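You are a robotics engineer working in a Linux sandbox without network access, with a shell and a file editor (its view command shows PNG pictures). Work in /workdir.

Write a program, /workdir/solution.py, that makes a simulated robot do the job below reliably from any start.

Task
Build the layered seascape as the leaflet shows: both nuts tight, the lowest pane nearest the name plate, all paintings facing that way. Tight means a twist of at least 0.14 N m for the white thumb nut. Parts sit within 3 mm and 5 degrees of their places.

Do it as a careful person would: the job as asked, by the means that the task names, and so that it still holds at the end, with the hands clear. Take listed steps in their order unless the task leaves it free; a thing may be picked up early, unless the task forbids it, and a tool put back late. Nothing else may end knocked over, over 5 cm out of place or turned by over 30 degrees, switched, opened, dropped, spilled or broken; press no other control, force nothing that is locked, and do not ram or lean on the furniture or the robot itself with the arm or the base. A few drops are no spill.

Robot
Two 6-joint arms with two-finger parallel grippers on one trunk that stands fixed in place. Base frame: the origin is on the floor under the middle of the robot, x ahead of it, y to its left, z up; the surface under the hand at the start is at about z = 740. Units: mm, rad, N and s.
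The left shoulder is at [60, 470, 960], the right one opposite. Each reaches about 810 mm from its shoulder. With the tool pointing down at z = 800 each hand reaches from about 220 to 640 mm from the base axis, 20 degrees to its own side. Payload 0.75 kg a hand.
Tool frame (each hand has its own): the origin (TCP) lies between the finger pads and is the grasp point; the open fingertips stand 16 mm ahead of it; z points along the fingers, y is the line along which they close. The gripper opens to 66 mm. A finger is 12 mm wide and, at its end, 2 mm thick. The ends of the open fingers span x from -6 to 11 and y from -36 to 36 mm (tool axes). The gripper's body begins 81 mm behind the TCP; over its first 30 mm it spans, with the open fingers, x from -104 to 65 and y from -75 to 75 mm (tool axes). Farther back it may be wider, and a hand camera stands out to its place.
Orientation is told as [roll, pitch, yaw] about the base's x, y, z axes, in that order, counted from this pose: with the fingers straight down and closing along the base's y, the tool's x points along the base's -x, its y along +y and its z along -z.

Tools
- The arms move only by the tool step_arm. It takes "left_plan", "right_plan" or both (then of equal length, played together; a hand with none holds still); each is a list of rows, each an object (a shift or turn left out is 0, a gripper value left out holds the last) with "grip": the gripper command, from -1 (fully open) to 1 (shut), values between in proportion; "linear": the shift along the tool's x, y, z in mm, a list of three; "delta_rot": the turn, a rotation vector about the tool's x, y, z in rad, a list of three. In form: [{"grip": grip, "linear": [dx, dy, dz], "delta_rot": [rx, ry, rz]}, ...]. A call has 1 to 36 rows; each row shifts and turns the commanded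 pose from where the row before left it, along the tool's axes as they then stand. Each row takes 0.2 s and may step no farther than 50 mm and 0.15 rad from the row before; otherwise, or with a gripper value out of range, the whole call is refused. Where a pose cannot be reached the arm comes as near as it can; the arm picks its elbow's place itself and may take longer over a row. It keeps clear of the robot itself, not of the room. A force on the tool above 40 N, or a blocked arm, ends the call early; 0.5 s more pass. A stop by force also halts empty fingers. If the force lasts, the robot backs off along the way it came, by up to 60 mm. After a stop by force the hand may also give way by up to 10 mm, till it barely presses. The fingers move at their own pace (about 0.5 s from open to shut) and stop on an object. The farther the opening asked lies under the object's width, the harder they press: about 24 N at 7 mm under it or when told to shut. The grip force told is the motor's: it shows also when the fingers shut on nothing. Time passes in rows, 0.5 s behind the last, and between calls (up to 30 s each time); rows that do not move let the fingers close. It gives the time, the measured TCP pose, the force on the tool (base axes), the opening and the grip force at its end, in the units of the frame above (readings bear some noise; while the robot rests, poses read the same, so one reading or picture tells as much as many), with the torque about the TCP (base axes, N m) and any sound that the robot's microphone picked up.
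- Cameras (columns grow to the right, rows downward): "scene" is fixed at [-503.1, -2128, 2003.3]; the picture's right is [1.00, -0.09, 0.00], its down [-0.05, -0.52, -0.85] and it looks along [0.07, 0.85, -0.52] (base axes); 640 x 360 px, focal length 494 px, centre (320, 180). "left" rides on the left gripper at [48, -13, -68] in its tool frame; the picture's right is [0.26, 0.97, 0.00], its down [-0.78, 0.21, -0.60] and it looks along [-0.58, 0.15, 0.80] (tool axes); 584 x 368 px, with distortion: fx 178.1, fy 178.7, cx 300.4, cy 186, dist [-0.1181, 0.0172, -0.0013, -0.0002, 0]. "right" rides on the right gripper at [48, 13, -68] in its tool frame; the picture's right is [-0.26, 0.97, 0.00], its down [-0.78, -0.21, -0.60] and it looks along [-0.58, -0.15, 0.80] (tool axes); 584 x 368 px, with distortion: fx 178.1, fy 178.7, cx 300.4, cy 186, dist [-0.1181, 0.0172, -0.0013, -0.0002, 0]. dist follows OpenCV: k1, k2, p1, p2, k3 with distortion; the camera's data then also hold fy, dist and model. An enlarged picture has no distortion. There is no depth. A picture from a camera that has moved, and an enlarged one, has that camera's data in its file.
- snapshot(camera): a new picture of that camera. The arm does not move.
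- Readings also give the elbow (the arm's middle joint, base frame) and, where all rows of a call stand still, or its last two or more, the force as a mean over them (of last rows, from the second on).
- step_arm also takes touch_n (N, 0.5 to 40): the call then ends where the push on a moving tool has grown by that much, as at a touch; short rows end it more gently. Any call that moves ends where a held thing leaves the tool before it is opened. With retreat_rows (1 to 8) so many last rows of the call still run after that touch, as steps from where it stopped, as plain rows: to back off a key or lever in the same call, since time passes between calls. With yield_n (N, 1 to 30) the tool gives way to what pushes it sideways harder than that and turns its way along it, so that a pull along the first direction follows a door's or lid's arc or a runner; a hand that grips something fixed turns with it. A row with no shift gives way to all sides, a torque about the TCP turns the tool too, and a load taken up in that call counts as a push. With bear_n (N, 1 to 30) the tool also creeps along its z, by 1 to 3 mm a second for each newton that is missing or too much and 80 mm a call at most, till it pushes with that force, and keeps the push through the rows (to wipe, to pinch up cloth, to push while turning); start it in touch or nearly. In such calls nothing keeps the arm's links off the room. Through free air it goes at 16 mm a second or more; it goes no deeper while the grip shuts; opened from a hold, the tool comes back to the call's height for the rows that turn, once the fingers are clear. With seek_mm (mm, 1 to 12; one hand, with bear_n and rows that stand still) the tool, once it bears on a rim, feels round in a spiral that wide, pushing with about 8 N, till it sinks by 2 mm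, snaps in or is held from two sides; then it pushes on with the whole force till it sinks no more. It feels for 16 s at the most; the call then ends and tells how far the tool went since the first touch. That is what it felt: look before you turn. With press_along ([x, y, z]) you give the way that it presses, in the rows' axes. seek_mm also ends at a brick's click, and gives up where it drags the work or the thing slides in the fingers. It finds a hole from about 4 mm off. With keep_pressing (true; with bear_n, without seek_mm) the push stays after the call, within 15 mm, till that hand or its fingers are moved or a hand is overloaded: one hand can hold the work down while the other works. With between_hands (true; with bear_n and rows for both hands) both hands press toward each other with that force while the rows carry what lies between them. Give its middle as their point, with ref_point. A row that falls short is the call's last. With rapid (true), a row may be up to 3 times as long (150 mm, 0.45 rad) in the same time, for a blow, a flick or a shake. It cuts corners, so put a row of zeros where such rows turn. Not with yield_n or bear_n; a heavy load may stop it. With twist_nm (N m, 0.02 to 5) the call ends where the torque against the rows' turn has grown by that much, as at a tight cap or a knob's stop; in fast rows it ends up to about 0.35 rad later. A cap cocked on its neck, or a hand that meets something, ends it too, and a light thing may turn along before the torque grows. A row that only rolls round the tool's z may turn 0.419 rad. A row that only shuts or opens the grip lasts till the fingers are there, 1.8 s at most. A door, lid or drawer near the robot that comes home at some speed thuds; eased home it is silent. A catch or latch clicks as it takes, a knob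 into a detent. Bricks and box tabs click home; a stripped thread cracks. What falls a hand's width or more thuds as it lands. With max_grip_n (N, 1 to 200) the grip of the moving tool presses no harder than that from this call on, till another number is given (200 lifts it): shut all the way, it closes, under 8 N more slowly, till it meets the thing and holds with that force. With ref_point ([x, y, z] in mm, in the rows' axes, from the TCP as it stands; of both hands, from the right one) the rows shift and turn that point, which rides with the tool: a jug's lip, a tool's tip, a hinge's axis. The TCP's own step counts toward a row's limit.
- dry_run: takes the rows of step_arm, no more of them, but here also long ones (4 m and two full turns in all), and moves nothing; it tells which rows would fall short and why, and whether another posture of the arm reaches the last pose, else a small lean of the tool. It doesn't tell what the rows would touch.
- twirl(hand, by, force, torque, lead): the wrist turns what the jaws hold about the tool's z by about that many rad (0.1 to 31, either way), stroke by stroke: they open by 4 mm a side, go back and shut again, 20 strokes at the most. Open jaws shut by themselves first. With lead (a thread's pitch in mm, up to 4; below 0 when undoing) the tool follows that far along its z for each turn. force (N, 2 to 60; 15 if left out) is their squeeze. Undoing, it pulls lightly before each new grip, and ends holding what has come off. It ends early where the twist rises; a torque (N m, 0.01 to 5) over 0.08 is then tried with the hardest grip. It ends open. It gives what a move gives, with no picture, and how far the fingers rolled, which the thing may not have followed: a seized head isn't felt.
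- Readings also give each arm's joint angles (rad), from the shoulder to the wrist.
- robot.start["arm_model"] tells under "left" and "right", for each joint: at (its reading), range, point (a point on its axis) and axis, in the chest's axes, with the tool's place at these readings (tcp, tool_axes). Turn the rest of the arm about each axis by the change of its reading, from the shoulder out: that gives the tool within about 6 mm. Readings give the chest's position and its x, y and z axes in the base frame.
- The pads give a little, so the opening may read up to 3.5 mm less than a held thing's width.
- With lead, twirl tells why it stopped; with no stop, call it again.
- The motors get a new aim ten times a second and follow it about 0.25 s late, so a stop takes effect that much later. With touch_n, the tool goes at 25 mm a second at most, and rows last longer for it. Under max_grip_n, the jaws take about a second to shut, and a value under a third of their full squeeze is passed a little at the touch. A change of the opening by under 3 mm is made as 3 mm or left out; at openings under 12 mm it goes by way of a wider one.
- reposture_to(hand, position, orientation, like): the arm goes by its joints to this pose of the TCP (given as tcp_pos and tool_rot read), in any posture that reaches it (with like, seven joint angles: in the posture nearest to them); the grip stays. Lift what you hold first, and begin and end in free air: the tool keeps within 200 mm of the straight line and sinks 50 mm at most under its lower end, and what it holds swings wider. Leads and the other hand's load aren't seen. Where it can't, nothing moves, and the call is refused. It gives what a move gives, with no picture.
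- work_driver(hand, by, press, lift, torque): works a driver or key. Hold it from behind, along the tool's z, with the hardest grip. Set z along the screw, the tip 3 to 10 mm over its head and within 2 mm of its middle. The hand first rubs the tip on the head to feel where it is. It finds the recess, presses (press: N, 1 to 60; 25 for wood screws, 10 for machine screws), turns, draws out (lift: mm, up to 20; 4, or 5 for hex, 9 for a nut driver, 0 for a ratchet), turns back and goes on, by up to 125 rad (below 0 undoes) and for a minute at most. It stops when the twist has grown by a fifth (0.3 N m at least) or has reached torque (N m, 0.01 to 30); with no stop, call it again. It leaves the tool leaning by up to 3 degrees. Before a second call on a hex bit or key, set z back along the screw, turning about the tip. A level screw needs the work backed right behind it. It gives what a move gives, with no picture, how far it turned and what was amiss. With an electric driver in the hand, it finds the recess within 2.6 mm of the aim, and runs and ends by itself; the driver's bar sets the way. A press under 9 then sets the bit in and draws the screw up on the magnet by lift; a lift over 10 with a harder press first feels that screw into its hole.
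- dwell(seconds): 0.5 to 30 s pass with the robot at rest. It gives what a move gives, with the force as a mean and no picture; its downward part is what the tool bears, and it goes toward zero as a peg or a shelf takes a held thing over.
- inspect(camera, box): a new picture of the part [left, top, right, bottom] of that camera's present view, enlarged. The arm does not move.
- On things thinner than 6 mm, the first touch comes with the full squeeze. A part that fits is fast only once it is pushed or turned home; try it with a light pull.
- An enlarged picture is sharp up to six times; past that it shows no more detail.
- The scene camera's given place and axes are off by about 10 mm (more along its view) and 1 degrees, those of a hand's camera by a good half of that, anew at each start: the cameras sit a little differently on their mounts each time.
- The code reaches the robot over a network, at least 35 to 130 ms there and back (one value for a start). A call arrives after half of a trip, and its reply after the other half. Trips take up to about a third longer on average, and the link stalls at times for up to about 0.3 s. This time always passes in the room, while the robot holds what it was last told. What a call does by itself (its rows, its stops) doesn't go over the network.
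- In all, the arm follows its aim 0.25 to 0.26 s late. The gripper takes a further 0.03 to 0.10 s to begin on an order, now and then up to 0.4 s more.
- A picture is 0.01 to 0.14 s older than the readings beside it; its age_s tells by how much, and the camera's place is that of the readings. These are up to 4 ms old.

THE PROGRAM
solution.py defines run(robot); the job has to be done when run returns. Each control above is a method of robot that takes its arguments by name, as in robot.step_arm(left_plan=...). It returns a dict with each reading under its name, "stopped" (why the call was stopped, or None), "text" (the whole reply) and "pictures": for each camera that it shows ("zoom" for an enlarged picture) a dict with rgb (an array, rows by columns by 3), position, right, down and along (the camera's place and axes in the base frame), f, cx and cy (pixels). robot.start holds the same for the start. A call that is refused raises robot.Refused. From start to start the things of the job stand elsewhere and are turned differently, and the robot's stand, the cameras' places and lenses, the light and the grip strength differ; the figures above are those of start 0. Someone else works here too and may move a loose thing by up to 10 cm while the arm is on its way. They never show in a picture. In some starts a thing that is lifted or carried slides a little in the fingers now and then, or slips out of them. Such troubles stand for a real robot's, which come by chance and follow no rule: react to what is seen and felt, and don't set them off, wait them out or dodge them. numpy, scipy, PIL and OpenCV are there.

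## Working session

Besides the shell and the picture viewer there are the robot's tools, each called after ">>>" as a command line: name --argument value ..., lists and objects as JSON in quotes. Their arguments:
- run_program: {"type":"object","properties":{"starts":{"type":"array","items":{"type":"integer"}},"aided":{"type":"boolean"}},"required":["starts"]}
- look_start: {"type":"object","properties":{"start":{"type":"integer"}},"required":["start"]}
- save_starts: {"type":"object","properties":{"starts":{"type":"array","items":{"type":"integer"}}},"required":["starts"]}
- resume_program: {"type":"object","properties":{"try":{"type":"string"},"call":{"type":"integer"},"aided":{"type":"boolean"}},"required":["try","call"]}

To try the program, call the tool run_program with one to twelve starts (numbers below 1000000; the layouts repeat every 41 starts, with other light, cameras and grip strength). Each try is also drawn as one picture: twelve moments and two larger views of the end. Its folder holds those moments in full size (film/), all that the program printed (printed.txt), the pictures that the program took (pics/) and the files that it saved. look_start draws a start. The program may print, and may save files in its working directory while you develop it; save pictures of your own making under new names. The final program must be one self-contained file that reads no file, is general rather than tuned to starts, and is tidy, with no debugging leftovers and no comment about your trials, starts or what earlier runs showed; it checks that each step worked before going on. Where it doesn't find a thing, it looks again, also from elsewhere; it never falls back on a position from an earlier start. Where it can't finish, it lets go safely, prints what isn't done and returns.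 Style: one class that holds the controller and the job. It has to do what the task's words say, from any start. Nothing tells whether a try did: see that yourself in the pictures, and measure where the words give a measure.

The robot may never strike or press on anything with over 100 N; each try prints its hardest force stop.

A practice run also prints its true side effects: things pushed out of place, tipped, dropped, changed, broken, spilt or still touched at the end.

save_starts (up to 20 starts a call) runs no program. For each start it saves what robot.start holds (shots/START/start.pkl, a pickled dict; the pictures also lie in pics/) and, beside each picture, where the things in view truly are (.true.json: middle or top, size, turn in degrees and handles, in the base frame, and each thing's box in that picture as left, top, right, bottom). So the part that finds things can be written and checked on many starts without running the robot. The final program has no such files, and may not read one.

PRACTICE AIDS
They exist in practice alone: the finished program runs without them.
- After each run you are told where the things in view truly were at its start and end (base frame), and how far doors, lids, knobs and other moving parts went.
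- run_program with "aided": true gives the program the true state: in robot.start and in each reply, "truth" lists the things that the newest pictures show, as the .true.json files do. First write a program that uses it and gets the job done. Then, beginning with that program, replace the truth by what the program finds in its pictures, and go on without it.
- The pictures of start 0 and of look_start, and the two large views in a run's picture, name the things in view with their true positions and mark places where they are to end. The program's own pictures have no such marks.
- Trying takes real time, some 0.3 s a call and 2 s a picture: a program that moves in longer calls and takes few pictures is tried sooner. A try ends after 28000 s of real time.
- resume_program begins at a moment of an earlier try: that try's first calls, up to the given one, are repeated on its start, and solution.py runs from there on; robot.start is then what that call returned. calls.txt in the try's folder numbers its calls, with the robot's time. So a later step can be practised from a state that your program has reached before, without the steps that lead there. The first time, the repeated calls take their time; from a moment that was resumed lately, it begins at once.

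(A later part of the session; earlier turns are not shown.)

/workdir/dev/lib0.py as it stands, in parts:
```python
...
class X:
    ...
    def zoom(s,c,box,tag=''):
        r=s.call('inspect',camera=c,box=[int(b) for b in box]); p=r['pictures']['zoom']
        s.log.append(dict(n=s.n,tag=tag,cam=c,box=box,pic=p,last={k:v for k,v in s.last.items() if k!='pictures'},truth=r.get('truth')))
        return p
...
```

>>> run_program --starts '[518,519,520,521,522,523,524,525,526,527,528,529]'

```text
start 518: the program ran to its end; ended at 1152 s after 626 calls; force stops 0; side effects: none; picture: runs/043_start518/film.png
truly, at the start (base frame, mm): seascape base middle [529.0, 21.0, 778.0], turned -90.0 degrees; light bar middle [344.0, -61.0, 758.0], turned -2.0 degrees; notched rail middle [538.0, 161.0, 763.0], turned 90.0 degrees; notched rail middle [540.0, -118.0, 763.0], turned -90.0 degrees; sand pane middle [402.0, -255.0, 775.0], turned -90.0 degrees; surf pane middle [382.0, 295.0, 781.0], turned -90.0 degrees; wave pane middle [512.0, -254.0, 787.0], turned -90.0 degrees; boat pane middle [467.0, 296.0, 793.0], turned -90.0 degrees; lighthouse pane middle [552.0, 296.0, 799.0], turned -90.0 degrees; hill pane middle [627.0, -273.0, 805.0], turned -90.0 degrees; sunset pane middle [645.0, 317.0, 811.0], turned -90.0 degrees; white thumb nut middle [430.0, -194.0, 759.0], turned 27.0 degrees; white thumb nut middle [416.0, 176.0, 759.0], turned -94.0 degrees; seascape board middle [599.0, 22.0, 751.0], turned -90.0 degrees
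truly, at the end (base frame, mm): seascape base middle [437.0, 31.0, 778.0], turned -99.0 degrees; light bar middle [436.0, 32.0, 771.0], turned 81.0 degrees; notched rail middle [447.0, 96.0, 785.0], turned 81.0 degrees; notched rail middle [427.0, -34.0, 785.0], turned -99.0 degrees; sand pane middle [372.0, 42.0, 806.0], turned -99.0 degrees; surf pane middle [393.0, 38.0, 812.0], turned -99.0 degrees; wave pane middle [415.0, 35.0, 818.0], turned -99.0 degrees; boat pane middle [437.0, 31.0, 824.0], turned -99.0 degrees; lighthouse pane middle [459.0, 28.0, 830.0], turned -99.0 degrees; hill pane middle [480.0, 24.0, 836.0], turned -99.0 degrees; sunset pane middle [502.0, 21.0, 842.0], turned -99.0 degrees; white thumb nut middle [426.0, -40.0, 807.0], turned -179.0 degrees; white thumb nut middle [448.0, 102.0, 807.0], turned 77.0 degrees; teal t-shirt middle [523.0, -620.0, 770.0], its own corners (two of the hem, then the upper outer ends) [[446.0, -599.0, 742.0], [512.0, -649.0, 745.0], [511.0, -706.0, 741.0], [468.0, -531.0, 741.0]], the middle of its top edge [622.0, -645.0, 749.0], 18% lying open; blue glass block middle [625.0, 478.0, 751.0], turned 75.0 degrees
A nut is tight: the twist on it has reached 0.30 N m.
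A nut is tight: the twist on it has reached 0.32 N m.
The seascape is built.

start 519: the program ran to its end; ended at 912 s after 543 calls; force stops 0; side effects: none; picture: runs/043_start519/film.png
truly, at the start (base frame, mm): seascape base middle [479.0, -18.0, 778.0], turned -89.0 degrees; light bar middle [329.0, -19.0, 758.0], turned 1.0 degrees; notched rail middle [488.0, 122.0, 763.0], turned 91.0 degrees; notched rail middle [491.0, -157.0, 763.0], turned -89.0 degrees; sand pane middle [353.0, -294.0, 775.0], turned -89.0 degrees; surf pane middle [331.0, 256.0, 781.0], turned -89.0 degrees; wave pane middle [463.0, -293.0, 787.0], turned -89.0 degrees; boat pane middle [416.0, 257.0, 793.0], turned -89.0 degrees; lighthouse pane middle [501.0, 258.0, 799.0], turned -89.0 degrees; hill pane middle [578.0, -312.0, 805.0], turned -89.0 degrees; sunset pane middle [594.0, 279.0, 811.0], turned -89.0 degrees; white thumb nut middle [655.0, -257.0, 759.0], turned 132.0 degrees; white thumb nut middle [359.0, 333.0, 759.0], turned -98.0 degrees; seascape board middle [549.0, -17.0, 751.0], turned -89.0 degrees; teal t-shirt middle [473.0, -670.0, 770.0], its own corners (two of the hem, then the upper outer ends) [[396.0, -649.0, 742.0], [462.0, -699.0, 745.0], [461.0, -756.0, 741.0], [418.0, -581.0, 741.0]], the middle of its top edge [572.0, -695.0, 749.0], 18% lying open; seascape leaflet middle [721.0, -15.0, 883.0], turned -89.0 degrees
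truly, at the end (base frame, mm): seascape base middle [386.0, 16.0, 778.0], turned -93.0 degrees; light bar middle [386.0, 16.0, 771.0], turned -93.0 degrees; notched rail middle [390.0, 81.0, 785.0], turned 87.0 degrees; notched rail middle [383.0, -50.0, 785.0], turned -93.0 degrees; sand pane middle [321.0, 19.0, 806.0], turned -93.0 degrees; surf pane middle [343.0, 18.0, 812.0], turned -93.0 degrees; wave pane middle [364.0, 17.0, 818.0], turned -93.0 degrees; boat pane middle [387.0, 16.0, 824.0], turned -93.0 degrees; lighthouse pane middle [409.0, 15.0, 830.0], turned -93.0 degrees; hill pane middle [430.0, 13.0, 836.0], turned -93.0 degrees; sunset pane middle [453.0, 12.0, 842.0], turned -93.0 degrees; white thumb nut middle [382.0, -55.0, 807.0], turned 34.0 degrees; white thumb nut middle [390.0, 87.0, 807.0], turned -17.0 degrees; blue glass block middle [575.0, 428.0, 751.0], turned 75.0 degrees; green glass block middle [572.0, 543.0, 751.0], turned -15.0 degrees; blue glass block middle [658.0, 427.0, 751.0], turned -100.0 degrees
A nut is tight: the twist on it has reached 0.33 N m.
A nut is tight: the twist on it has reached 0.29 N m.
The seascape is built.

start 520: the program ran to its end; ended at 871 s after 504 calls; force stops 0; side effects: none; picture: runs/043_start520/film.png
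truly, at the start (base frame, mm): seascape base middle [445.0, 130.0, 778.0], turned -87.0 degrees; light bar middle [277.0, 155.0, 758.0], turned -175.0 degrees; notched rail middle [452.0, 289.0, 763.0], turned 109.0 degrees; notched rail middle [462.0, -9.0, 763.0], turned -87.0 degrees; sand pane middle [329.0, -151.0, 775.0], turned -87.0 degrees; surf pane middle [287.0, 398.0, 781.0], turned -87.0 degrees; wave pane middle [439.0, -146.0, 787.0], turned -87.0 degrees; boat pane middle [372.0, 402.0, 793.0], turned -87.0 degrees; lighthouse pane middle [457.0, 406.0, 799.0], turned -87.0 degrees; hill pane middle [555.0, -160.0, 805.0], turned -87.0 degrees; sunset pane middle [549.0, 430.0, 811.0], turned -87.0 degrees; white thumb nut middle [394.0, -119.0, 759.0], turned -136.0 degrees; white thumb nut middle [303.0, 17.0, 759.0], turned 60.0 degrees; seascape board middle [515.0, 133.0, 751.0], turned -87.0 degrees; teal t-shirt middle [424.0, -520.0, 770.0], its own corners (two of the hem, then the upper outer ends) [[346.0, -499.0, 742.0], [412.0, -549.0, 745.0], [411.0, -606.0, 741.0], [368.0, -431.0, 741.0]], the middle of its top edge [522.0, -545.0, 749.0], 18% lying open; seascape leaflet middle [687.0, 142.0, 883.0], turned -87.0 degrees
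truly, at the end (base frame, mm): seascape base middle [372.0, 54.0, 778.0], turned -87.0 degrees; light bar middle [371.0, 53.0, 771.0], turned -87.0 degrees; notched rail middle [369.0, 119.0, 785.0], turned 93.0 degrees; notched rail middle [375.0, -12.0, 785.0], turned -87.0 degrees; sand pane middle [306.0, 50.0, 806.0], turned -88.0 degrees; surf pane middle [328.0, 51.0, 812.0], turned -88.0 degrees; wave pane middle [350.0, 53.0, 818.0], turned -88.0 degrees; boat pane middle [372.0, 54.0, 824.0], turned -88.0 degrees; lighthouse pane middle [394.0, 55.0, 830.0], turned -87.0 degrees; hill pane middle [416.0, 56.0, 836.0], turned -88.0 degrees; sunset pane middle [438.0, 57.0, 842.0], turned -88.0 degrees; white thumb nut middle [375.0, -18.0, 807.0], turned -126.0 degrees; white thumb nut middle [368.0, 125.0, 807.0], turned 148.0 degrees; teal t-shirt middle [424.0, -520.0, 770.0], its own corners (two of the hem, then the upper outer ends) [[346.0, -499.0, 742.0], [412.0, -549.0, 745.0], [411.0, -606.0, 741.0], [368.0, -431.0, 741.0]], the middle of its top edge [522.0, -545.0, 749.0], 18% lying open; seascape board middle [515.0, 133.0, 751.0], turned -87.0 degrees; blue glass block middle [525.0, 578.0, 751.0], turned 75.0 degrees
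A nut is tight: the twist on it has reached 0.32 N m.
A nut is tight: the twist on it has reached 0.38 N m.
The seascape is built.

start 521: the program ran to its end; ended at 888 s after 498 calls; force stops 0; side effects: none; picture: runs/043_start521/film.png
truly, at the start (base frame, mm): seascape base middle [485.0, -20.0, 778.0], turned -90.0 degrees; light bar middle [330.0, -57.0, 758.0], turned -4.0 degrees; notched rail middle [495.0, 119.0, 763.0], turned 90.0 degrees; notched rail middle [495.0, -159.0, 763.0], turned -90.0 degrees; sand pane middle [355.0, -295.0, 775.0], turned -90.0 degrees; surf pane middle [340.0, 255.0, 781.0], turned -90.0 degrees; wave pane middle [465.0, -295.0, 787.0], turned -90.0 degrees; boat pane middle [425.0, 255.0, 793.0], turned -90.0 degrees; lighthouse pane middle [510.0, 255.0, 799.0], turned -90.0 degrees; hill pane middle [580.0, -315.0, 805.0], turned -90.0 degrees; sunset pane middle [602.0, 275.0, 811.0], turned -90.0 degrees; white thumb nut middle [437.0, -255.0, 759.0], turned -5.0 degrees; white thumb nut middle [456.0, 372.0, 749.0], turned 35.0 degrees; seascape board middle [555.0, -20.0, 751.0], turned -90.0 degrees; seascape leaflet middle [727.0, -20.0, 883.0], turned -90.0 degrees
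truly, at the end (base frame, mm): seascape base middle [390.0, 4.0, 778.0], turned -94.0 degrees; light bar middle [391.0, 5.0, 771.0], turned -94.0 degrees; notched rail middle [395.0, 69.0, 785.0], turned 86.0 degrees; notched rail middle [386.0, -61.0, 785.0], turned -94.0 degrees; sand pane middle [325.0, 9.0, 806.0], turned -94.0 degrees; surf pane middle [347.0, 7.0, 812.0], turned -94.0 degrees; wave pane middle [369.0, 6.0, 818.0], turned -94.0 degrees; boat pane middle [391.0, 4.0, 824.0], turned -94.0 degrees; lighthouse pane middle [413.0, 3.0, 830.0], turned -94.0 degrees; hill pane middle [434.0, 1.0, 836.0], turned -94.0 degrees; sunset pane middle [457.0, -1.0, 842.0], turned -94.0 degrees; white thumb nut middle [385.0, -67.0, 807.0], turned -130.0 degrees; white thumb nut middle [396.0, 76.0, 807.0], turned -137.0 degrees; blue glass block middle [575.0, 428.0, 751.0], turned 75.0 degrees; green glass block middle [572.0, 543.0, 751.0], turned -15.0 degrees; blue glass block middle [658.0, 428.0, 751.0], turned -100.0 degrees
A nut is tight: the twist on it has reached 0.28 N m.
A nut is tight: the twist on it has reached 0.33 N m.
The seascape is built.

start 522: the program ran to its end; ended at 834 s after 500 calls; force stops 0; side effects: none; picture: runs/043_start522/film.png
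truly, at the start (base frame, mm): seascape base middle [435.0, -20.0, 778.0], turned -90.0 degrees; light bar middle [307.0, -62.0, 758.0], turned -173.0 degrees; notched rail middle [445.0, 119.0, 763.0], turned 90.0 degrees; notched rail middle [445.0, -159.0, 763.0], turned -90.0 degrees; sand pane middle [305.0, -295.0, 775.0], turned -90.0 degrees; surf pane middle [290.0, 255.0, 781.0], turned -90.0 degrees; wave pane middle [415.0, -295.0, 787.0], turned -90.0 degrees; boat pane middle [375.0, 255.0, 793.0], turned -90.0 degrees; lighthouse pane middle [460.0, 255.0, 799.0], turned -90.0 degrees; hill pane middle [530.0, -315.0, 805.0], turned -90.0 degrees; sunset pane middle [553.0, 275.0, 811.0], turned -90.0 degrees; white thumb nut middle [271.0, 172.0, 759.0], turned -92.0 degrees; white thumb nut middle [401.0, 322.0, 759.0], turned -5.0 degrees; seascape board middle [505.0, -20.0, 751.0], turned -90.0 degrees
truly, at the end (base frame, mm): seascape base middle [435.0, -16.0, 778.0], turned -94.0 degrees; light bar middle [435.0, -15.0, 771.0], turned -94.0 degrees; notched rail middle [439.0, 50.0, 785.0], turned 86.0 degrees; notched rail middle [431.0, -81.0, 785.0], turned -94.0 degrees; sand pane middle [369.0, -12.0, 806.0], turned -93.0 degrees; surf pane middle [391.0, -13.0, 812.0], turned -93.0 degrees; wave pane middle [413.0, -14.0, 818.0], turned -93.0 degrees; boat pane middle [435.0, -16.0, 824.0], turned -93.0 degrees; lighthouse pane middle [457.0, -17.0, 830.0], turned -93.0 degrees; hill pane middle [479.0, -19.0, 836.0], turned -93.0 degrees; sunset pane middle [501.0, -20.0, 842.0], turned -93.0 degrees; white thumb nut middle [431.0, -87.0, 807.0], turned 173.0 degrees; white thumb nut middle [440.0, 56.0, 807.0], turned 41.0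 degrees; blue glass block middle [525.0, 428.0, 751.0], turned 75.0 degrees; green glass block middle [522.0, 543.0, 751.0], turned -15.0 degrees; teal t-shirt middle [423.0, -670.0, 770.0], its own corners (two of the hem, then the upper outer ends) [[346.0, -649.0, 742.0], [412.0, -699.0, 745.0], [411.0, -756.0, 741.0], [368.0, -581.0, 741.0]], the middle of its top edge [522.0, -695.0, 749.0], 18% lying open
A nut is tight: the twist on it has reached 0.28 N m.
A nut is tight: the twist on it has reached 0.32 N m.
The seascape is built.

start 523: the program ran to its end; ended at 904 s after 521 calls; force stops 0; side effects: none; picture: runs/043_start523/film.png
truly, at the start (base frame, mm): seascape base middle [450.0, 29.0, 778.0], turned -87.0 degrees; light bar middle [300.0, 22.0, 758.0], turned 3.0 degrees; notched rail middle [453.0, 168.0, 763.0], turned 93.0 degrees; notched rail middle [622.0, -293.0, 763.0], turned -13.0 degrees; sand pane middle [332.0, -252.0, 775.0], turned -87.0 degrees; surf pane middle [293.0, 297.0, 781.0], turned -87.0 degrees; wave pane middle [442.0, -247.0, 787.0], turned -87.0 degrees; boat pane middle [377.0, 301.0, 793.0], turned -87.0 degrees; lighthouse pane middle [462.0, 305.0, 799.0], turned -87.0 degrees; hill pane middle [558.0, -262.0, 805.0], turned -87.0 degrees; sunset pane middle [554.0, 329.0, 811.0], turned -87.0 degrees; white thumb nut middle [323.0, -163.0, 759.0], turned 15.0 degrees; white thumb nut middle [288.0, 136.0, 759.0], turned -158.0 degrees; seascape board middle [520.0, 32.0, 751.0], turned -87.0 degrees; seascape leaflet middle [691.0, 40.0, 883.0], turned -87.0 degrees; teal t-shirt middle [423.0, -620.0, 770.0], its own corners (two of the hem, then the upper outer ends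) [[346.0, -599.0, 742.0], [412.0, -649.0, 745.0], [411.0, -706.0, 741.0], [368.0, -531.0, 741.0]], the middle of its top edge [522.0, -645.0, 749.0], 18% lying open
truly, at the end (base frame, mm): seascape base middle [388.0, 15.0, 778.0], turned -90.0 degrees; light bar middle [388.0, 15.0, 771.0], turned 90.0 degrees; notched rail middle [389.0, 80.0, 785.0], turned 90.0 degrees; notched rail middle [388.0, -51.0, 785.0], turned -90.0 degrees; sand pane middle [322.0, 15.0, 806.0], turned -90.0 degrees; surf pane middle [344.0, 15.0, 812.0], turned -91.0 degrees; wave pane middle [366.0, 15.0, 818.0], turned -90.0 degrees; boat pane middle [388.0, 15.0, 824.0], turned -90.0 degrees; lighthouse pane middle [410.0, 15.0, 830.0], turned -90.0 degrees; hill pane middle [432.0, 14.0, 836.0], turned -90.0 degrees; sunset pane middle [454.0, 14.0, 842.0], turned -90.0 degrees; white thumb nut middle [388.0, -57.0, 807.0], turned -66.0 degrees; white thumb nut middle [388.0, 86.0, 807.0], turned -160.0 degrees; blue glass block middle [525.0, 478.0, 751.0], turned 75.0 degrees; teal t-shirt middle [423.0, -620.0, 770.0], its own corners (two of the hem, then the upper outer ends) [[346.0, -599.0, 742.0], [412.0, -649.0, 745.0], [411.0, -706.0, 741.0], [368.0, -531.0, 741.0]], the middle of its top edge [522.0, -645.0, 749.0], 18% lying open; blue glass block middle [608.0, 477.0, 751.0], turned -100.0 degrees
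A nut is tight: the twist on it has reached 0.25 N m.
A nut is tight: the twist on it has reached 0.31 N m.
The seascape is built.

start 524: the program ran to its end; ended at 876 s after 509 calls; force stops 0; side effects: none; picture: runs/043_start524/film.png
truly, at the start (base frame, mm): seascape base middle [539.0, -33.0, 778.0], turned -89.0 degrees; light bar middle [405.0, -62.0, 758.0], turned -1.0 degrees; notched rail middle [547.0, 106.0, 763.0], turned 91.0 degrees; notched rail middle [551.0, -172.0, 763.0], turned -89.0 degrees; sand pane middle [413.0, -310.0, 775.0], turned -89.0 degrees; surf pane middle [390.0, 240.0, 781.0], turned -89.0 degrees; wave pane middle [523.0, -308.0, 787.0], turned -89.0 degrees; boat pane middle [475.0, 241.0, 793.0], turned -89.0 degrees; lighthouse pane middle [560.0, 242.0, 799.0], turned -89.0 degrees; hill pane middle [639.0, -327.0, 805.0], turned -89.0 degrees; sunset pane middle [652.0, 264.0, 811.0], turned -89.0 degrees; white thumb nut middle [598.0, -289.0, 759.0], turned 10.0 degrees; white thumb nut middle [543.0, 341.0, 759.0], turned 24.0 degrees; seascape board middle [609.0, -32.0, 751.0], turned -89.0 degrees; teal t-shirt middle [523.0, -670.0, 770.0], its own corners (two of the hem, then the upper outer ends) [[446.0, -649.0, 742.0], [512.0, -699.0, 745.0], [511.0, -756.0, 741.0], [468.0, -581.0, 741.0]], the middle of its top edge [622.0, -695.0, 749.0], 18% lying open; seascape leaflet middle [781.0, -29.0, 883.0], turned -89.0 degrees
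truly, at the end (base frame, mm): seascape base middle [425.0, -6.0, 778.0], turned -93.0 degrees; light bar middle [425.0, -5.0, 771.0], turned -93.0 degrees; notched rail middle [429.0, 60.0, 785.0], turned 87.0 degrees; notched rail middle [421.0, -71.0, 785.0], turned -93.0 degrees; sand pane middle [359.0, -3.0, 806.0], turned -93.0 degrees; surf pane middle [381.0, -3.0, 812.0], turned -93.0 degrees; wave pane middle [403.0, -5.0, 818.0], turned -93.0 degrees; boat pane middle [425.0, -5.0, 824.0], turned -93.0 degrees; lighthouse pane middle [447.0, -7.0, 830.0], turned -93.0 degrees; hill pane middle [469.0, -8.0, 836.0], turned -93.0 degrees; sunset pane middle [491.0, -9.0, 842.0], turned -93.0 degrees; white thumb nut middle [421.0, -77.0, 807.0], turned -167.0 degrees; white thumb nut middle [429.0, 65.0, 807.0], turned 179.0 degrees; blue glass block middle [625.0, 428.0, 751.0], turned 75.0 degrees
A nut is tight: the twist on it has reached 0.36 N m.
A nut is tight: the twist on it has reached 0.34 N m.
The seascape is built.

start 525: the program ran to its end; ended at 819 s after 487 calls; force stops 0; side effects: none; picture: runs/043_start525/film.png
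truly, at the start (base frame, mm): seascape base middle [481.0, -24.0, 778.0], turned -90.0 degrees; light bar middle [331.0, -25.0, 758.0], turned 0.0 degrees; notched rail middle [490.0, 116.0, 763.0], turned 90.0 degrees; notched rail middle [492.0, -163.0, 763.0], turned -90.0 degrees; sand pane middle [353.0, -300.0, 775.0], turned -90.0 degrees; surf pane middle [334.0, 250.0, 781.0], turned -90.0 degrees; wave pane middle [463.0, -299.0, 787.0], turned -90.0 degrees; boat pane middle [419.0, 251.0, 793.0], turned -90.0 degrees; lighthouse pane middle [504.0, 252.0, 799.0], turned -90.0 degrees; hill pane middle [578.0, -318.0, 805.0], turned -90.0 degrees; sunset pane middle [596.0, 272.0, 811.0], turned -90.0 degrees; white thumb nut middle [288.0, -135.0, 759.0], turned 156.0 degrees; white thumb nut middle [294.0, 270.0, 759.0], turned 30.0 degrees; seascape board middle [551.0, -23.0, 751.0], turned -90.0 degrees; seascape leaflet middle [723.0, -22.0, 883.0], turned -90.0 degrees
truly, at the end (base frame, mm): seascape base middle [391.0, 9.0, 778.0], turned -91.0 degrees; light bar middle [390.0, 9.0, 771.0], turned -91.0 degrees; notched rail middle [392.0, 74.0, 785.0], turned 89.0 degrees; notched rail middle [390.0, -57.0, 785.0], turned -91.0 degrees; sand pane middle [326.0, 10.0, 806.0], turned -91.0 degrees; surf pane middle [347.0, 10.0, 812.0], turned -91.0 degrees; wave pane middle [369.0, 9.0, 818.0], turned -91.0 degrees; boat pane middle [391.0, 8.0, 824.0], turned -91.0 degrees; lighthouse pane middle [413.0, 8.0, 830.0], turned -91.0 degrees; hill pane middle [435.0, 8.0, 836.0], turned -91.0 degrees; sunset pane middle [457.0, 7.0, 842.0], turned -91.0 degrees; white thumb nut middle [389.0, -63.0, 807.0], turned 82.0 degrees; white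 thumb nut middle [392.0, 80.0, 807.0], turned 119.0 degrees; blue glass block middle [575.0, 428.0, 751.0], turned 75.0 degrees; green glass block middle [572.0, 543.0, 751.0], turned -15.0 degrees; teal t-shirt middle [473.0, -670.0, 770.0], its own corners (two of the hem, then the upper outer ends) [[396.0, -649.0, 742.0], [462.0, -699.0, 745.0], [461.0, -756.0, 741.0], [418.0, -581.0, 741.0]], the middle of its top edge [572.0, -695.0, 749.0], 18% lying open
A nut is tight: the twist on it has reached 0.30 N m.
A nut is tight: the twist on it has reached 0.32 N m.
The seascape is built.

start 526: the program ran to its end; ended at 940 s after 552 calls; force stops 0; side effects: none; picture: runs/043_start526/film.png
truly, at the start (base frame, mm): seascape base middle [479.0, 23.0, 778.0], turned -90.0 degrees; light bar middle [329.0, 22.0, 758.0], turned 0.0 degrees; notched rail middle [488.0, 162.0, 763.0], turned 90.0 degrees; notched rail middle [427.0, -147.0, 763.0], turned 84.0 degrees; sand pane middle [351.0, -253.0, 775.0], turned -90.0 degrees; surf pane middle [332.0, 297.0, 781.0], turned -90.0 degrees; wave pane middle [461.0, -252.0, 787.0], turned -90.0 degrees; boat pane middle [417.0, 298.0, 793.0], turned -90.0 degrees; lighthouse pane middle [502.0, 298.0, 799.0], turned -90.0 degrees; hill pane middle [577.0, -271.0, 805.0], turned -90.0 degrees; sunset pane middle [594.0, 319.0, 811.0], turned -90.0 degrees; white thumb nut middle [531.0, -236.0, 759.0], turned 8.0 degrees; white thumb nut middle [453.0, 212.0, 759.0], turned 172.0 degrees; seascape board middle [549.0, 24.0, 751.0], turned -90.0 degrees; seascape leaflet middle [721.0, 25.0, 883.0], turned -90.0 degrees
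truly, at the end (base frame, mm): seascape base middle [393.0, 11.0, 778.0], turned -93.0 degrees; light bar middle [393.0, 11.0, 771.0], turned 87.0 degrees; notched rail middle [396.0, 76.0, 785.0], turned 87.0 degrees; notched rail middle [390.0, -55.0, 785.0], turned -93.0 degrees; sand pane middle [327.0, 14.0, 806.0], turned -93.0 degrees; surf pane middle [349.0, 13.0, 812.0], turned -93.0 degrees; wave pane middle [371.0, 12.0, 818.0], turned -93.0 degrees; boat pane middle [393.0, 11.0, 824.0], turned -93.0 degrees; lighthouse pane middle [415.0, 10.0, 830.0], turned -93.0 degrees; hill pane middle [437.0, 8.0, 836.0], turned -93.0 degrees; sunset pane middle [459.0, 7.0, 842.0], turned -93.0 degrees; white thumb nut middle [389.0, -60.0, 807.0], turned 87.0 degrees; white thumb nut middle [397.0, 82.0, 807.0], turned 95.0 degrees; blue glass block middle [575.0, 478.0, 751.0], turned 75.0 degrees; teal t-shirt middle [474.0, -620.0, 770.0], its own corners (two of the hem, then the upper outer ends) [[396.0, -599.0, 742.0], [462.0, -649.0, 745.0], [461.0, -706.0, 741.0], [418.0, -531.0, 741.0]], the middle of its top edge [572.0, -645.0, 749.0], 18% lying open
A nut is tight: the twist on it has reached 0.34 N m.
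A nut is tight: the twist on it has reached 0.36 N m.
The seascape is built.

start 527: the program ran to its end; ended at 942 s after 534 calls; force stops 0; side effects: none; picture: runs/043_start527/film.png
truly, at the start (base frame, mm): seascape base middle [535.0, 14.0, 778.0], turned -90.0 degrees; light bar middle [376.0, 3.0, 758.0], turned -152.0 degrees; notched rail middle [546.0, 153.0, 763.0], turned 90.0 degrees; notched rail middle [470.0, -183.0, 763.0], turned 1.0 degrees; sand pane middle [404.0, -261.0, 775.0], turned -90.0 degrees; surf pane middle [392.0, 289.0, 781.0], turned -90.0 degrees; wave pane middle [514.0, -261.0, 787.0], turned -90.0 degrees; boat pane middle [477.0, 289.0, 793.0], turned -90.0 degrees; lighthouse pane middle [562.0, 288.0, 799.0], turned -90.0 degrees; hill pane middle [628.0, -282.0, 805.0], turned -90.0 degrees; sunset pane middle [654.0, 308.0, 811.0], turned -90.0 degrees; white thumb nut middle [554.0, -224.0, 759.0], turned -30.0 degrees; white thumb nut middle [367.0, 122.0, 759.0], turned 162.0 degrees; seascape board middle [605.0, 13.0, 751.0], turned -90.0 degrees; seascape leaflet middle [777.0, 12.0, 883.0], turned -90.0 degrees
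truly, at the end (base frame, mm): seascape base middle [425.0, 4.0, 778.0], turned -93.0 degrees; light bar middle [425.0, 4.0, 771.0], turned -93.0 degrees; notched rail middle [429.0, 69.0, 785.0], turned 87.0 degrees; notched rail middle [422.0, -61.0, 785.0], turned -93.0 degrees; sand pane middle [360.0, 8.0, 806.0], turned -93.0 degrees; surf pane middle [382.0, 6.0, 812.0], turned -93.0 degrees; wave pane middle [403.0, 5.0, 818.0], turned -93.0 degrees; boat pane middle [425.0, 4.0, 824.0], turned -93.0 degrees; lighthouse pane middle [447.0, 3.0, 830.0], turned -93.0 degrees; hill pane middle [469.0, 1.0, 836.0], turned -93.0 degrees; sunset pane middle [491.0, 0.0, 842.0], turned -93.0 degrees; white thumb nut middle [421.0, -68.0, 807.0], turned -24.0 degrees; white thumb nut middle [429.0, 75.0, 807.0], turned 73.0 degrees; teal t-shirt middle [523.0, -620.0, 770.0], its own corners (two of the hem, then the upper outer ends) [[446.0, -599.0, 742.0], [512.0, -649.0, 745.0], [511.0, -706.0, 741.0], [468.0, -531.0, 741.0]], the middle of its top edge [622.0, -645.0, 749.0], 18% lying open; blue glass block middle [625.0, 478.0, 751.0], turned 75.0 degrees
A nut is tight: the twist on it has reached 0.29 N m.
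A nut is tight: the twist on it has reached 0.34 N m.
The seascape is built.

start 528: the program ran to its end; ended at 935 s after 530 calls; force stops 0; side effects: none; picture: runs/043_start528/film.png
truly, at the start (base frame, mm): seascape base middle [530.0, 42.0, 778.0], turned -90.0 degrees; light bar middle [344.0, 32.0, 758.0], turned -177.0 degrees; notched rail middle [541.0, 181.0, 763.0], turned 90.0 degrees; notched rail middle [552.0, -131.0, 763.0], turned -86.0 degrees; sand pane middle [400.0, -233.0, 775.0], turned -90.0 degrees; surf pane middle [386.0, 317.0, 781.0], turned -90.0 degrees; wave pane middle [510.0, -233.0, 787.0], turned -90.0 degrees; boat pane middle [471.0, 317.0, 793.0], turned -90.0 degrees; lighthouse pane middle [556.0, 317.0, 799.0], turned -90.0 degrees; hill pane middle [625.0, -253.0, 805.0], turned -90.0 degrees; sunset pane middle [648.0, 337.0, 811.0], turned -90.0 degrees; white thumb nut middle [367.0, -129.0, 759.0], turned 0.0 degrees; white thumb nut middle [443.0, 273.0, 759.0], turned -108.0 degrees; seascape board middle [600.0, 42.0, 751.0], turned -90.0 degrees
truly, at the end (base frame, mm): seascape base middle [439.0, 24.0, 778.0], turned -92.0 degrees; light bar middle [439.0, 24.0, 771.0], turned -92.0 degrees; notched rail middle [441.0, 89.0, 785.0], turned 88.0 degrees; notched rail middle [437.0, -42.0, 785.0], turned -92.0 degrees; sand pane middle [373.0, 26.0, 806.0], turned -92.0 degrees; surf pane middle [395.0, 25.0, 812.0], turned -92.0 degrees; wave pane middle [417.0, 24.0, 818.0], turned -92.0 degrees; boat pane middle [439.0, 24.0, 824.0], turned -92.0 degrees; lighthouse pane middle [461.0, 23.0, 830.0], turned -92.0 degrees; hill pane middle [483.0, 22.0, 836.0],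 turned -92.0 degrees; sunset pane middle [505.0, 20.0, 842.0], turned -92.0 degrees; white thumb nut middle [436.0, -48.0, 807.0], turned 96.0 degrees; white thumb nut middle [441.0, 95.0, 807.0], turned -149.0 degrees; teal t-shirt middle [523.0, -520.0, 770.0], its own corners (two of the hem, then the upper outer ends) [[446.0, -499.0, 742.0], [512.0, -549.0, 745.0], [511.0, -606.0, 741.0], [468.0, -431.0, 741.0]], the middle of its top edge [622.0, -545.0, 749.0], 18% lying open
A nut is tight: the twist on it has reached 0.29 N m.
A nut is tight: the twist on it has reached 0.35 N m.
The seascape is built.

start 529: the program ran to its end; ended at 994 s after 577 calls; force stops 0; side effects: none; picture: runs/043_start529/film.png
truly, at the start (base frame, mm): seascape base middle [474.0, 34.0, 778.0], turned -11.0 degrees; light bar middle [352.0, -177.0, 758.0], turned -4.0 degrees; notched rail middle [545.0, 171.0, 763.0], turned 90.0 degrees; notched rail middle [543.0, -108.0, 763.0], turned -90.0 degrees; sand pane middle [403.0, -243.0, 775.0], turned -90.0 degrees; surf pane middle [391.0, 307.0, 781.0], turned -90.0 degrees; wave pane middle [513.0, -243.0, 787.0], turned -90.0 degrees; boat pane middle [476.0, 307.0, 793.0], turned -90.0 degrees; lighthouse pane middle [561.0, 306.0, 799.0], turned -90.0 degrees; hill pane middle [627.0, -264.0, 805.0], turned -90.0 degrees; sunset pane middle [653.0, 326.0, 811.0], turned -90.0 degrees; white thumb nut middle [455.0, -188.0, 759.0], turned 96.0 degrees; white thumb nut middle [349.0, 179.0, 759.0], turned -165.0 degrees; seascape board middle [604.0, 31.0, 751.0], turned -90.0 degrees
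truly, at the end (base frame, mm): seascape base middle [426.0, 26.0, 778.0], turned -80.0 degrees; light bar middle [426.0, 26.0, 771.0], turned 101.0 degrees; notched rail middle [414.0, 90.0, 785.0], turned 100.0 degrees; notched rail middle [438.0, -39.0, 785.0], turned -79.0 degrees; sand pane middle [362.0, 14.0, 806.0], turned -79.0 degrees; surf pane middle [383.0, 18.0, 812.0], turned -79.0 degrees; wave pane middle [404.0, 22.0, 818.0], turned -79.0 degrees; boat pane middle [426.0, 26.0, 824.0], turned -80.0 degrees; lighthouse pane middle [448.0, 30.0, 830.0], turned -79.0 degrees; hill pane middle [469.0, 34.0, 836.0], turned -79.0 degrees; sunset pane middle [491.0, 38.0, 842.0], turned -79.0 degrees; white thumb nut middle [439.0, -45.0, 807.0], turned 105.0 degrees; white thumb nut middle [413.0, 96.0, 807.0], turned 59.0 degrees; teal t-shirt middle [524.0, -620.0, 770.0], its own corners (two of the hem, then the upper outer ends) [[446.0, -599.0, 742.0], [512.0, -649.0, 745.0], [511.0, -706.0, 741.0], [468.0, -531.0, 741.0]], the middle of its top edge [622.0, -645.0, 749.0], 18% lying open; blue glass block middle [625.0, 478.0, 751.0], turned 75.0 degrees
A nut is tight: the twist on it has reached 0.30 N m.
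A nut is tight: the twist on it has reached 0.28 N m.
The seascape is built.
```

```bash
cd /workdir; cmp solution.py fallback_043.py && cmp solution.py runs/043_start529/solution.py && echo same; python3 - <<'E'
import numpy as np, cv2, glob
# base, bar, rails, panes (sand..sunset), nuts: true x, y at the end; all heights equal the seated ones
D={518:[437,31,436,32,447,96,427,-34,372,42,393,38,415,35,437,31,459,28,480,24,502,21,448,102,426,-40],
519:[386,16,386,16,390,81,383,-50,321,19,343,18,364,17,387,16,409,15,430,13,453,12,390,87,382,-55],
520:[372,54,371,53,369,119,375,-12,306,50,328,51,350,53,372,54,394,55,416,56,438,57,368,125,375,-18],
521:[390,4,391,5,395,69,386,-61,325,9,347,7,369,6,391,4,413,3,434,1,457,-1,396,76,385,-67],
522:[435,-16,435,-15,439,50,431,-81,369,-12,391,-13,413,-14,435,-16,457,-17,479,-19,501,-20,440,56,431,-87],
523:[388,15,388,15,389,80,388,-51,322,15,344,15,366,15,388,15,410,15,432,14,454,14,388,86,388,-57],
524:[425,-6,425,-5,429,60,421,-71,359,-3,381,-3,403,-5,425,-5,447,-7,469,-8,491,-9,429,65,421,-77],
525:[391,9,390,9,392,74,390,-57,326,10,347,10,369,9,391,8,413,8,435,8,457,7,392,80,389,-63],
526:[393,11,393,11,396,76,390,-55,327,14,349,13,371,12,393,11,415,10,437,8,459,7,397,82,389,-60],
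527:[425,4,425,4,429,69,422,-61,360,8,382,6,403,5,425,4,447,3,469,1,491,0,429,75,421,-68],
528:[439,24,439,24,441,89,437,-42,373,26,395,25,417,24,439,24,461,23,483,22,505,20,441,95,436,-48],
529:[426,26,426,26,414,90,438,-39,362,14,383,18,404,22,426,26,448,30,469,34,491,38,413,96,439,-45]}
S=np.array([0,65.5j,-65.5j]+[22*(k-3) for k in range(7)]+[71.5j,-71.5j])
for s,v in D.items():
    p=np.array(v[::2])+1j*np.array(v[1::2]); e=(p[-2]-p[-1])/1j; e/=abs(e)
    print(s,'worst mm',abs((p[1:]-p[0])/e-S).max().round(1),end='; ')
ims=[]
for s in D:
    im=cv2.resize(cv2.imread(sorted(glob.glob(f'runs/043_start{s}/pics/*zoom.png'))[-1]),(438,276)); cv2.putText(im,str(s),(4,18),0,0.6,(0,255,255),2); ims.append(im)
cv2.imwrite('/tmp/end.png',np.vstack([np.hstack(ims[i:i+4]) for i in (0,4,8)]))
E
echo; grep -niE "start [0-9]|trial|earlier|debug|todo|truth|run [0-9]" solution.py; grep -c "^class " solution.py; wc -l solution.py
```

```text
same
518 worst mm 1.4; 519 worst mm 1.1; 520 worst mm 1.4; 521 worst mm 1.4; 522 worst mm 1.0; 523 worst mm 1.1; 524 worst mm 1.0; 525 worst mm 1.1; 526 worst mm 0.9; 527 worst mm 1.0; 528 worst mm 1.7; 529 worst mm 0.9; 
1
2232 solution.py
```

View /tmp/end.png

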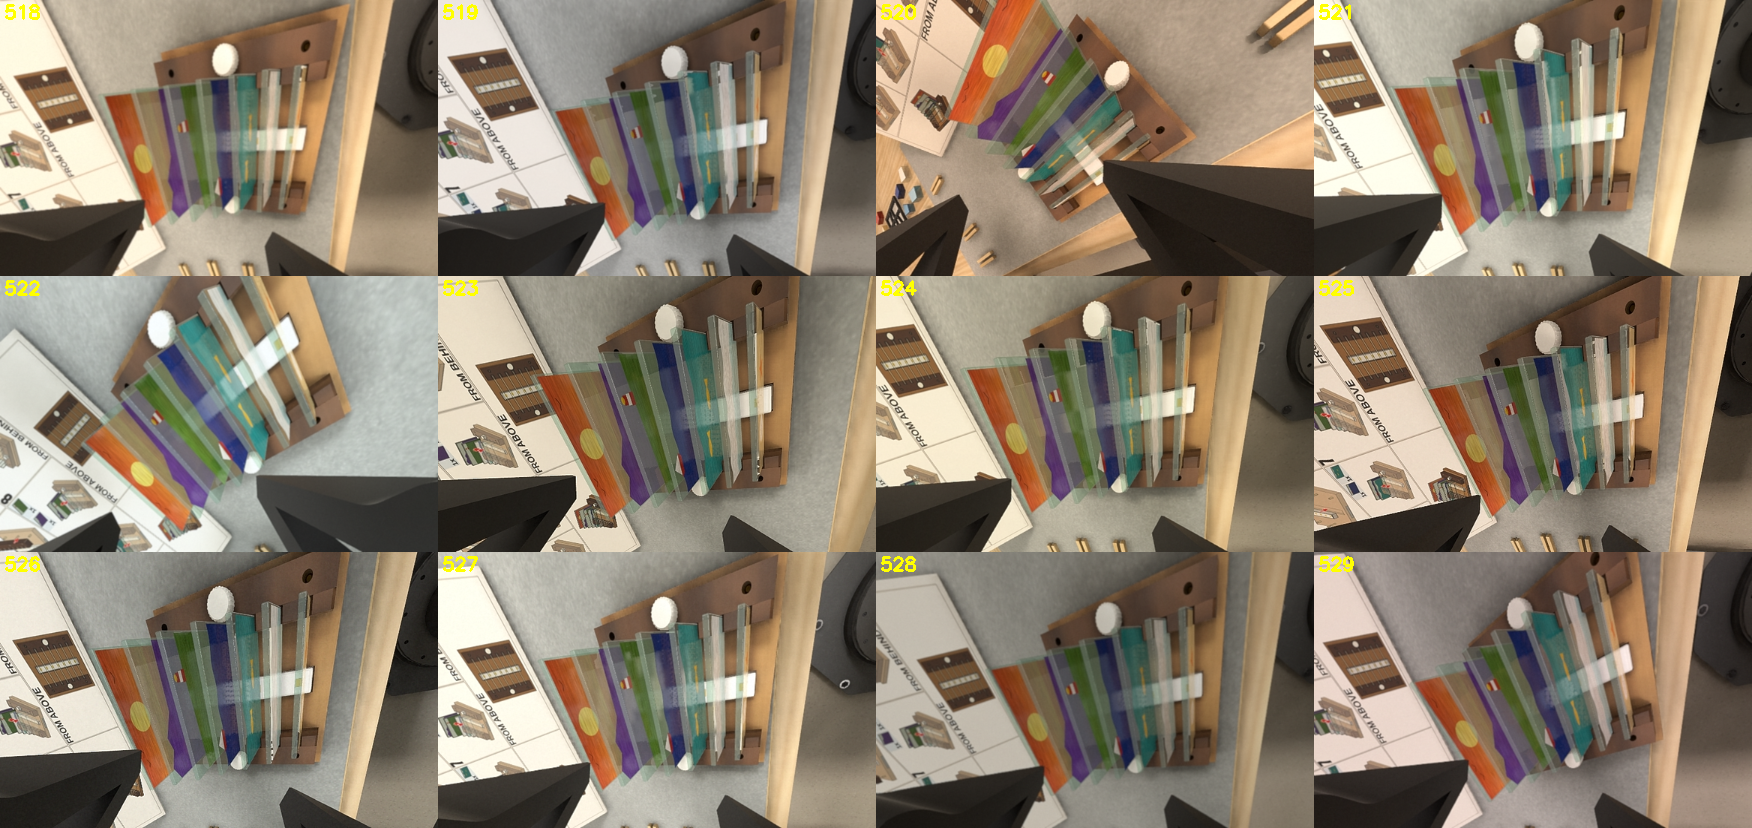

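```bash
cd /workdir; for s in 518 519 520 521 522 523 524 525 526 527 528 529; do printf "$s: "; awk '{c=substr($4,1,1); if($4=="snapshot")c="o"; if($4=="step_arm")c="."; if($4=="inspect")c="z"; if($4=="reposture_to")c="R"; if(NR>46)printf "%s",c}' runs/043_start$s/calls.txt; echo; done; python3 - <<'E'
import cv2,glob,numpy as np
f=sorted(glob.glob('runs/043_start518/pics/*.png'))[18:]; print(len(f))
f=f[::max(1,len(f)//70+1)][:72]
ims=[]
for x in f:
    im=cv2.resize(cv2.imread(x),(219,138),interpolation=cv2.INTER_AREA); cv2.putText(im,x.split('/')[-1][:5],(2,12),0,0.42,(0,255,255),1); ims.append(im)
while len(ims)%8: ims.append(ims[0]*0)
cv2.imwrite('/tmp/m518.png',np.vstack([np.hstack(ims[i:i+8]) for i in range(0,len(ims),8)]))
E
```

```text
518: oR.o.......o.o......o..o.R.o........R.zR.o......o.o.....o..o.R.o......o.o.....o..oR.o.......oR.o......o.o....o..o...o..o...o..o...o..o...o..o...o..o...o..o...o...................o.R.o......o.o....o..o...o..o...o..o...o..o...o..o...o..o...o..o...o...o...................o.oR.o.......oz.oz.....oz..oz..oR.o.......R.o.o.o.oR..o..........ozR.o.........oz.oz......oz..oz..oR.o.......oz.oz.....oz..oz..oR.o.......oz.oz.......oz..oz..oR.o.......oz.oz.....oz..oz..oR.o.......oz.oz.....oz..oz.oz.......oz..oz.oz.....oz...o.....o.oR.o.......oz.oz.....oz..oz..oR.o.......oz.oz.....oz..oz..z.
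519: R.o.......o.o......o..oR.o......o.o.....o..o.R..o......o.o......o..o.oR.o........oR.o........o....oR.o.......oR.o......o.o....o..o...o..o...o..o...o..o...o..o...o..o..o....................oR.o.......o.o....o..o...o..o...o..o..o..o...o..o...o..o...o....................o.oR.o........oz.oz.....oz..oz..oR.o.......R.o.o.o.oR.o.......oz.oz.....oz..oz..oR.o.......oz.oz.....oz..oz..oR.o.......oz.oz.......oz..oz..oR.o.......oz.oz.....oz..oz..oR.o.......oz.oz.....oz..oz..oR.o.......oz.oz.....oz..oz..z.
520: o.R.o......o.o.....o..oR.o......o.o.....o..oR.o......o.o.....o..oR.o......o....oR.o.......o.R.o......o.o....o..o...o..o...o..o...o..o...o..o...o..o..o...o.................o.R.o......o.o....o..o...o..o...o..o..o..o..o..o...o...................o..oR.o.......oz.oz.....oz..oz..o.o.o.oR.o.......oz.oz.....oz..oz..oR.o.......oz.oz.....oz..oz..oR.o.......oz.oz.......oz..oz..oR.o.......oz.oz.....oz..oz..oR.o.......oz.oz.....oz..oz..oR.o.......oz.oz.....oz..oz..z.
521: o.R.o.......o.o.....o..oR.o......o.o.....o..o.R.o......o.o......o..o.R.o......o....oR.o.......oR.o........o.o....o..o...o..o...o..o...o..o...o..o..o..o...............o.R.o......o.o....o..o...o..o...o..o..o..o...o..o...o..o...o................o.oR.o........oz.oz.....oz..oz..oR.o.......oz.oz.....oz..oz..oR.o.......oz.oz.....oz..oz..oR.o.......oz.oz.......oz..oz..oR.o.......oz.oz.....oz..oz..oR.o.......oz.oz.....oz..oz..oR.o.......oz.oz.....oz..oz..z.
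522: oR.o......o.o......o..oR.o......o.o.....o..o.R.o......o.o.....o..oR.o......o....oR.o......o....oR.o......o.o....o..o...o..o...o..o...o..o...o..o...o..o..o...............o.R.o......o.o....o..o...o..o...o..o..o...o..o...o..o..o...o...............o.oR.o.......oz.oz.....oz..oz..oR.o........oz.oz.....oz..oz..oR.o.......oz.oz.....oz..oz..oR.o.......oz.oz.......oz..oz..oR.o.......oz.oz.....oz..oz..oR.o.......oz.oz.....oz..oz..oR.o.......oz.oz.....oz..oz..z.
523: oR.o.......o.o.....o..oR.o........o.o.....o..o.R.o......o.o.....o..oR.o.......oR..o......o.o....o..o...o..o...o..o..o..o..o..o...o...................o.R.o.......o.o....o..o...o..o...o..o...o...o...o.....o...o..o...o..o...o...o..o...o................o.oR.o.......oz.oz......oz..oz..oR.o.......oz.oz.....oz..oz..oR.o.......oz.oz.....oz..oz..oR.o.......oz.oz.......oz..oz..oR.o.......oz.oz.......oz..oz.oz.....oz..oz..oR.o.......oz.oz.....oz..oz..oR.o.......oz.oz.....oz..oz..z.
524: R.o.......o.o.....o..oR.o......o.o.....o..o.R..o......o.o......o..oR.o.......o....oR.o.......oR.o........o.o....o..o...o..o...o..o..o..o..o...o..o..................o.R.o.......o.o....o..o...o..o...o..o...o..o...o..o...o..o...o...o..o...o.................o.oR.o.......oz.oz.....oz..oz..oR.o.......oz.oz.....oz..oz..oR.o.......oz.oz.....oz..oz..oR.o.......oz.oz.......oz..oz..oR.o.......oz.oz.....oz..oz..oR.o.......oz.oz.....oz..oz..oR.o.......oz.oz.....oz..oz..z.
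525: R.o.......o.o.....o..oR.o......o.o.....o..o.R..o......o.o......o..o.R.o.......oR..o.......o.o....o..o...o..o...o..o..o..o..o..o...o...............oR.o.......o.o....o..o...o..o...o...o..o...o..o...o..o..o...o..o...o................o.oR.o........oz.oz.....oz..oz..oR.o.......oz.oz.....oz..oz..oR.o.......oz.oz.....oz..oz..oR.o.......oz.oz........oz..oz..oR.o.......oz.oz.....oz..oz..oR.o.......oz.oz.....oz..oz..oR.o.......oz.oz.....oz..oz..z.
526: .oR.o......zR.o......o.o.....o..o.R.o.......o.o.....o..o.R.o......o.o.....o..oR.o.......o....o.R.o.......oR.o.......o.o....o..o...o..o...o..o...o..o...o..o...o..o..o...o.................o.R.o......o.o....o..o...o..o...o..o..o..o..o...o..o...............o...o.....................o.oR.o.......oz.oz.....oz..oz..oR.o.......oz.oz.....oz..oz..oR.o.......oz.oz.....oz..oz..oR.o.......oz.oz.......oz..oz..oR.o.......oz.oz.....oz..oz..oR.o.......oz.oz.....oz..oz..oR.o.......oz.oz.......oz..oz.oz.......oz..oz..z.
527: ..oR.o.z.o..o..o.o.zR.o.......o.o.....o..oR.o......o.o.....o..o.R.o......o....oR.o.......o.o.....o..o.R.o......o....oR.o.......o.R.o......o.o....o..o...o..o...o..o...o..o...o..o...o..o..o..................o.R.o.......o.o....o..o...o..o...o..o...o..o...o..o..o..o................o.oR.o........oz.oz.....oz..oz..oR.o.......oz.oz.....oz..oz..oR.o.......oz.oz.....oz..oz..oR.o.......oz.oz.......oz..oz..oR.o.......oz.oz.....oz..oz..oR.o.......oz.oz.....oz..oz..oR.o.......oz.oz.....oz..oz..z.
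528: .o.R.o.......o.o......o..o.R.o......o....oR.o.......o.o.....o..o.R.o......o.o......o..oR.o......o....oR.o.......oR.o.......o.o....o..o...o..o...o..o...o..o...o..o..o..o...o....................o.R.o......o.o....o..o...o..o...o..o..o..o...o..o..o..................o.oR.o.......oz.oz.....oz..oz..o.oR.o.......oz.oz.....oz..oz..oR.o.......oz.oz.....oz..oz..oR.o.......oz.oz.......oz..oz..oR.o.......oz.oz.....oz..oz..oR.o.......oz.oz.....oz..oz..oR.o.......oz.oz.....oz..oz.R.o.......o.z.
529: R.o........o.o.....o..oR..o.......o.o.....o..o.R.o......o.o......o..oR.o......o....oR.o.......oR.o.......oR.o.......oR.o.......oR.o......o.o....o..o...o..o...o..o...o..o..o...o..o..o.................o.R.o......o.o....o..o...o..o...o..o...o..o...o...o..o...o..o...o..o...o...o................o.oR.o........oz.oz.....oz..oz..oR.o.......oz.oz.....oz..oz..oR.o.......oz.oz.....oz..oz..oR.o.......R.o.o.o.oR.o.......oz.oz.......oz..oz..oR.o.......oz.oz.....oz..oz..oR.o.......oz.oz.....oz..oz..oR.o.......oz.oz.....oz..oz.R.o.......o.z.
164
```

```bash
cd /workdir; python3 - <<'E'
import cv2,glob,numpy as np
rows=[]
for s in (518,519,529):
    L=[l.split() for l in open(f'runs/043_start{s}/calls.txt') if l[0].isdigit()]
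    c=''.join({'snapshot':'o','step_arm':'.','inspect':'z','reposture_to':'R'}.get(l[3],'?') for l in L)
    i=c.index('.......R.o.o.o.o'); n=sum(ch in 'oz' for ch in c[:i]); f=sorted(glob.glob(f'runs/043_start{s}/pics/*.png')); off=len(f)-sum(ch in 'oz' for ch in c)
    ims=[]
    for x in [f[off+n+k] for k in (-2,0,2,4)]:
        im=cv2.resize(cv2.imread(x),(438,276),interpolation=cv2.INTER_AREA); cv2.putText(im,f"{s} "+x.split('/')[-1][:-4],(2,14),0,0.5,(0,255,255),2); ims.append(im)
    rows.append(np.hstack(ims))
cv2.imwrite('/tmp/sl.png',np.vstack(rows))
E
```

```text
(no output)
```

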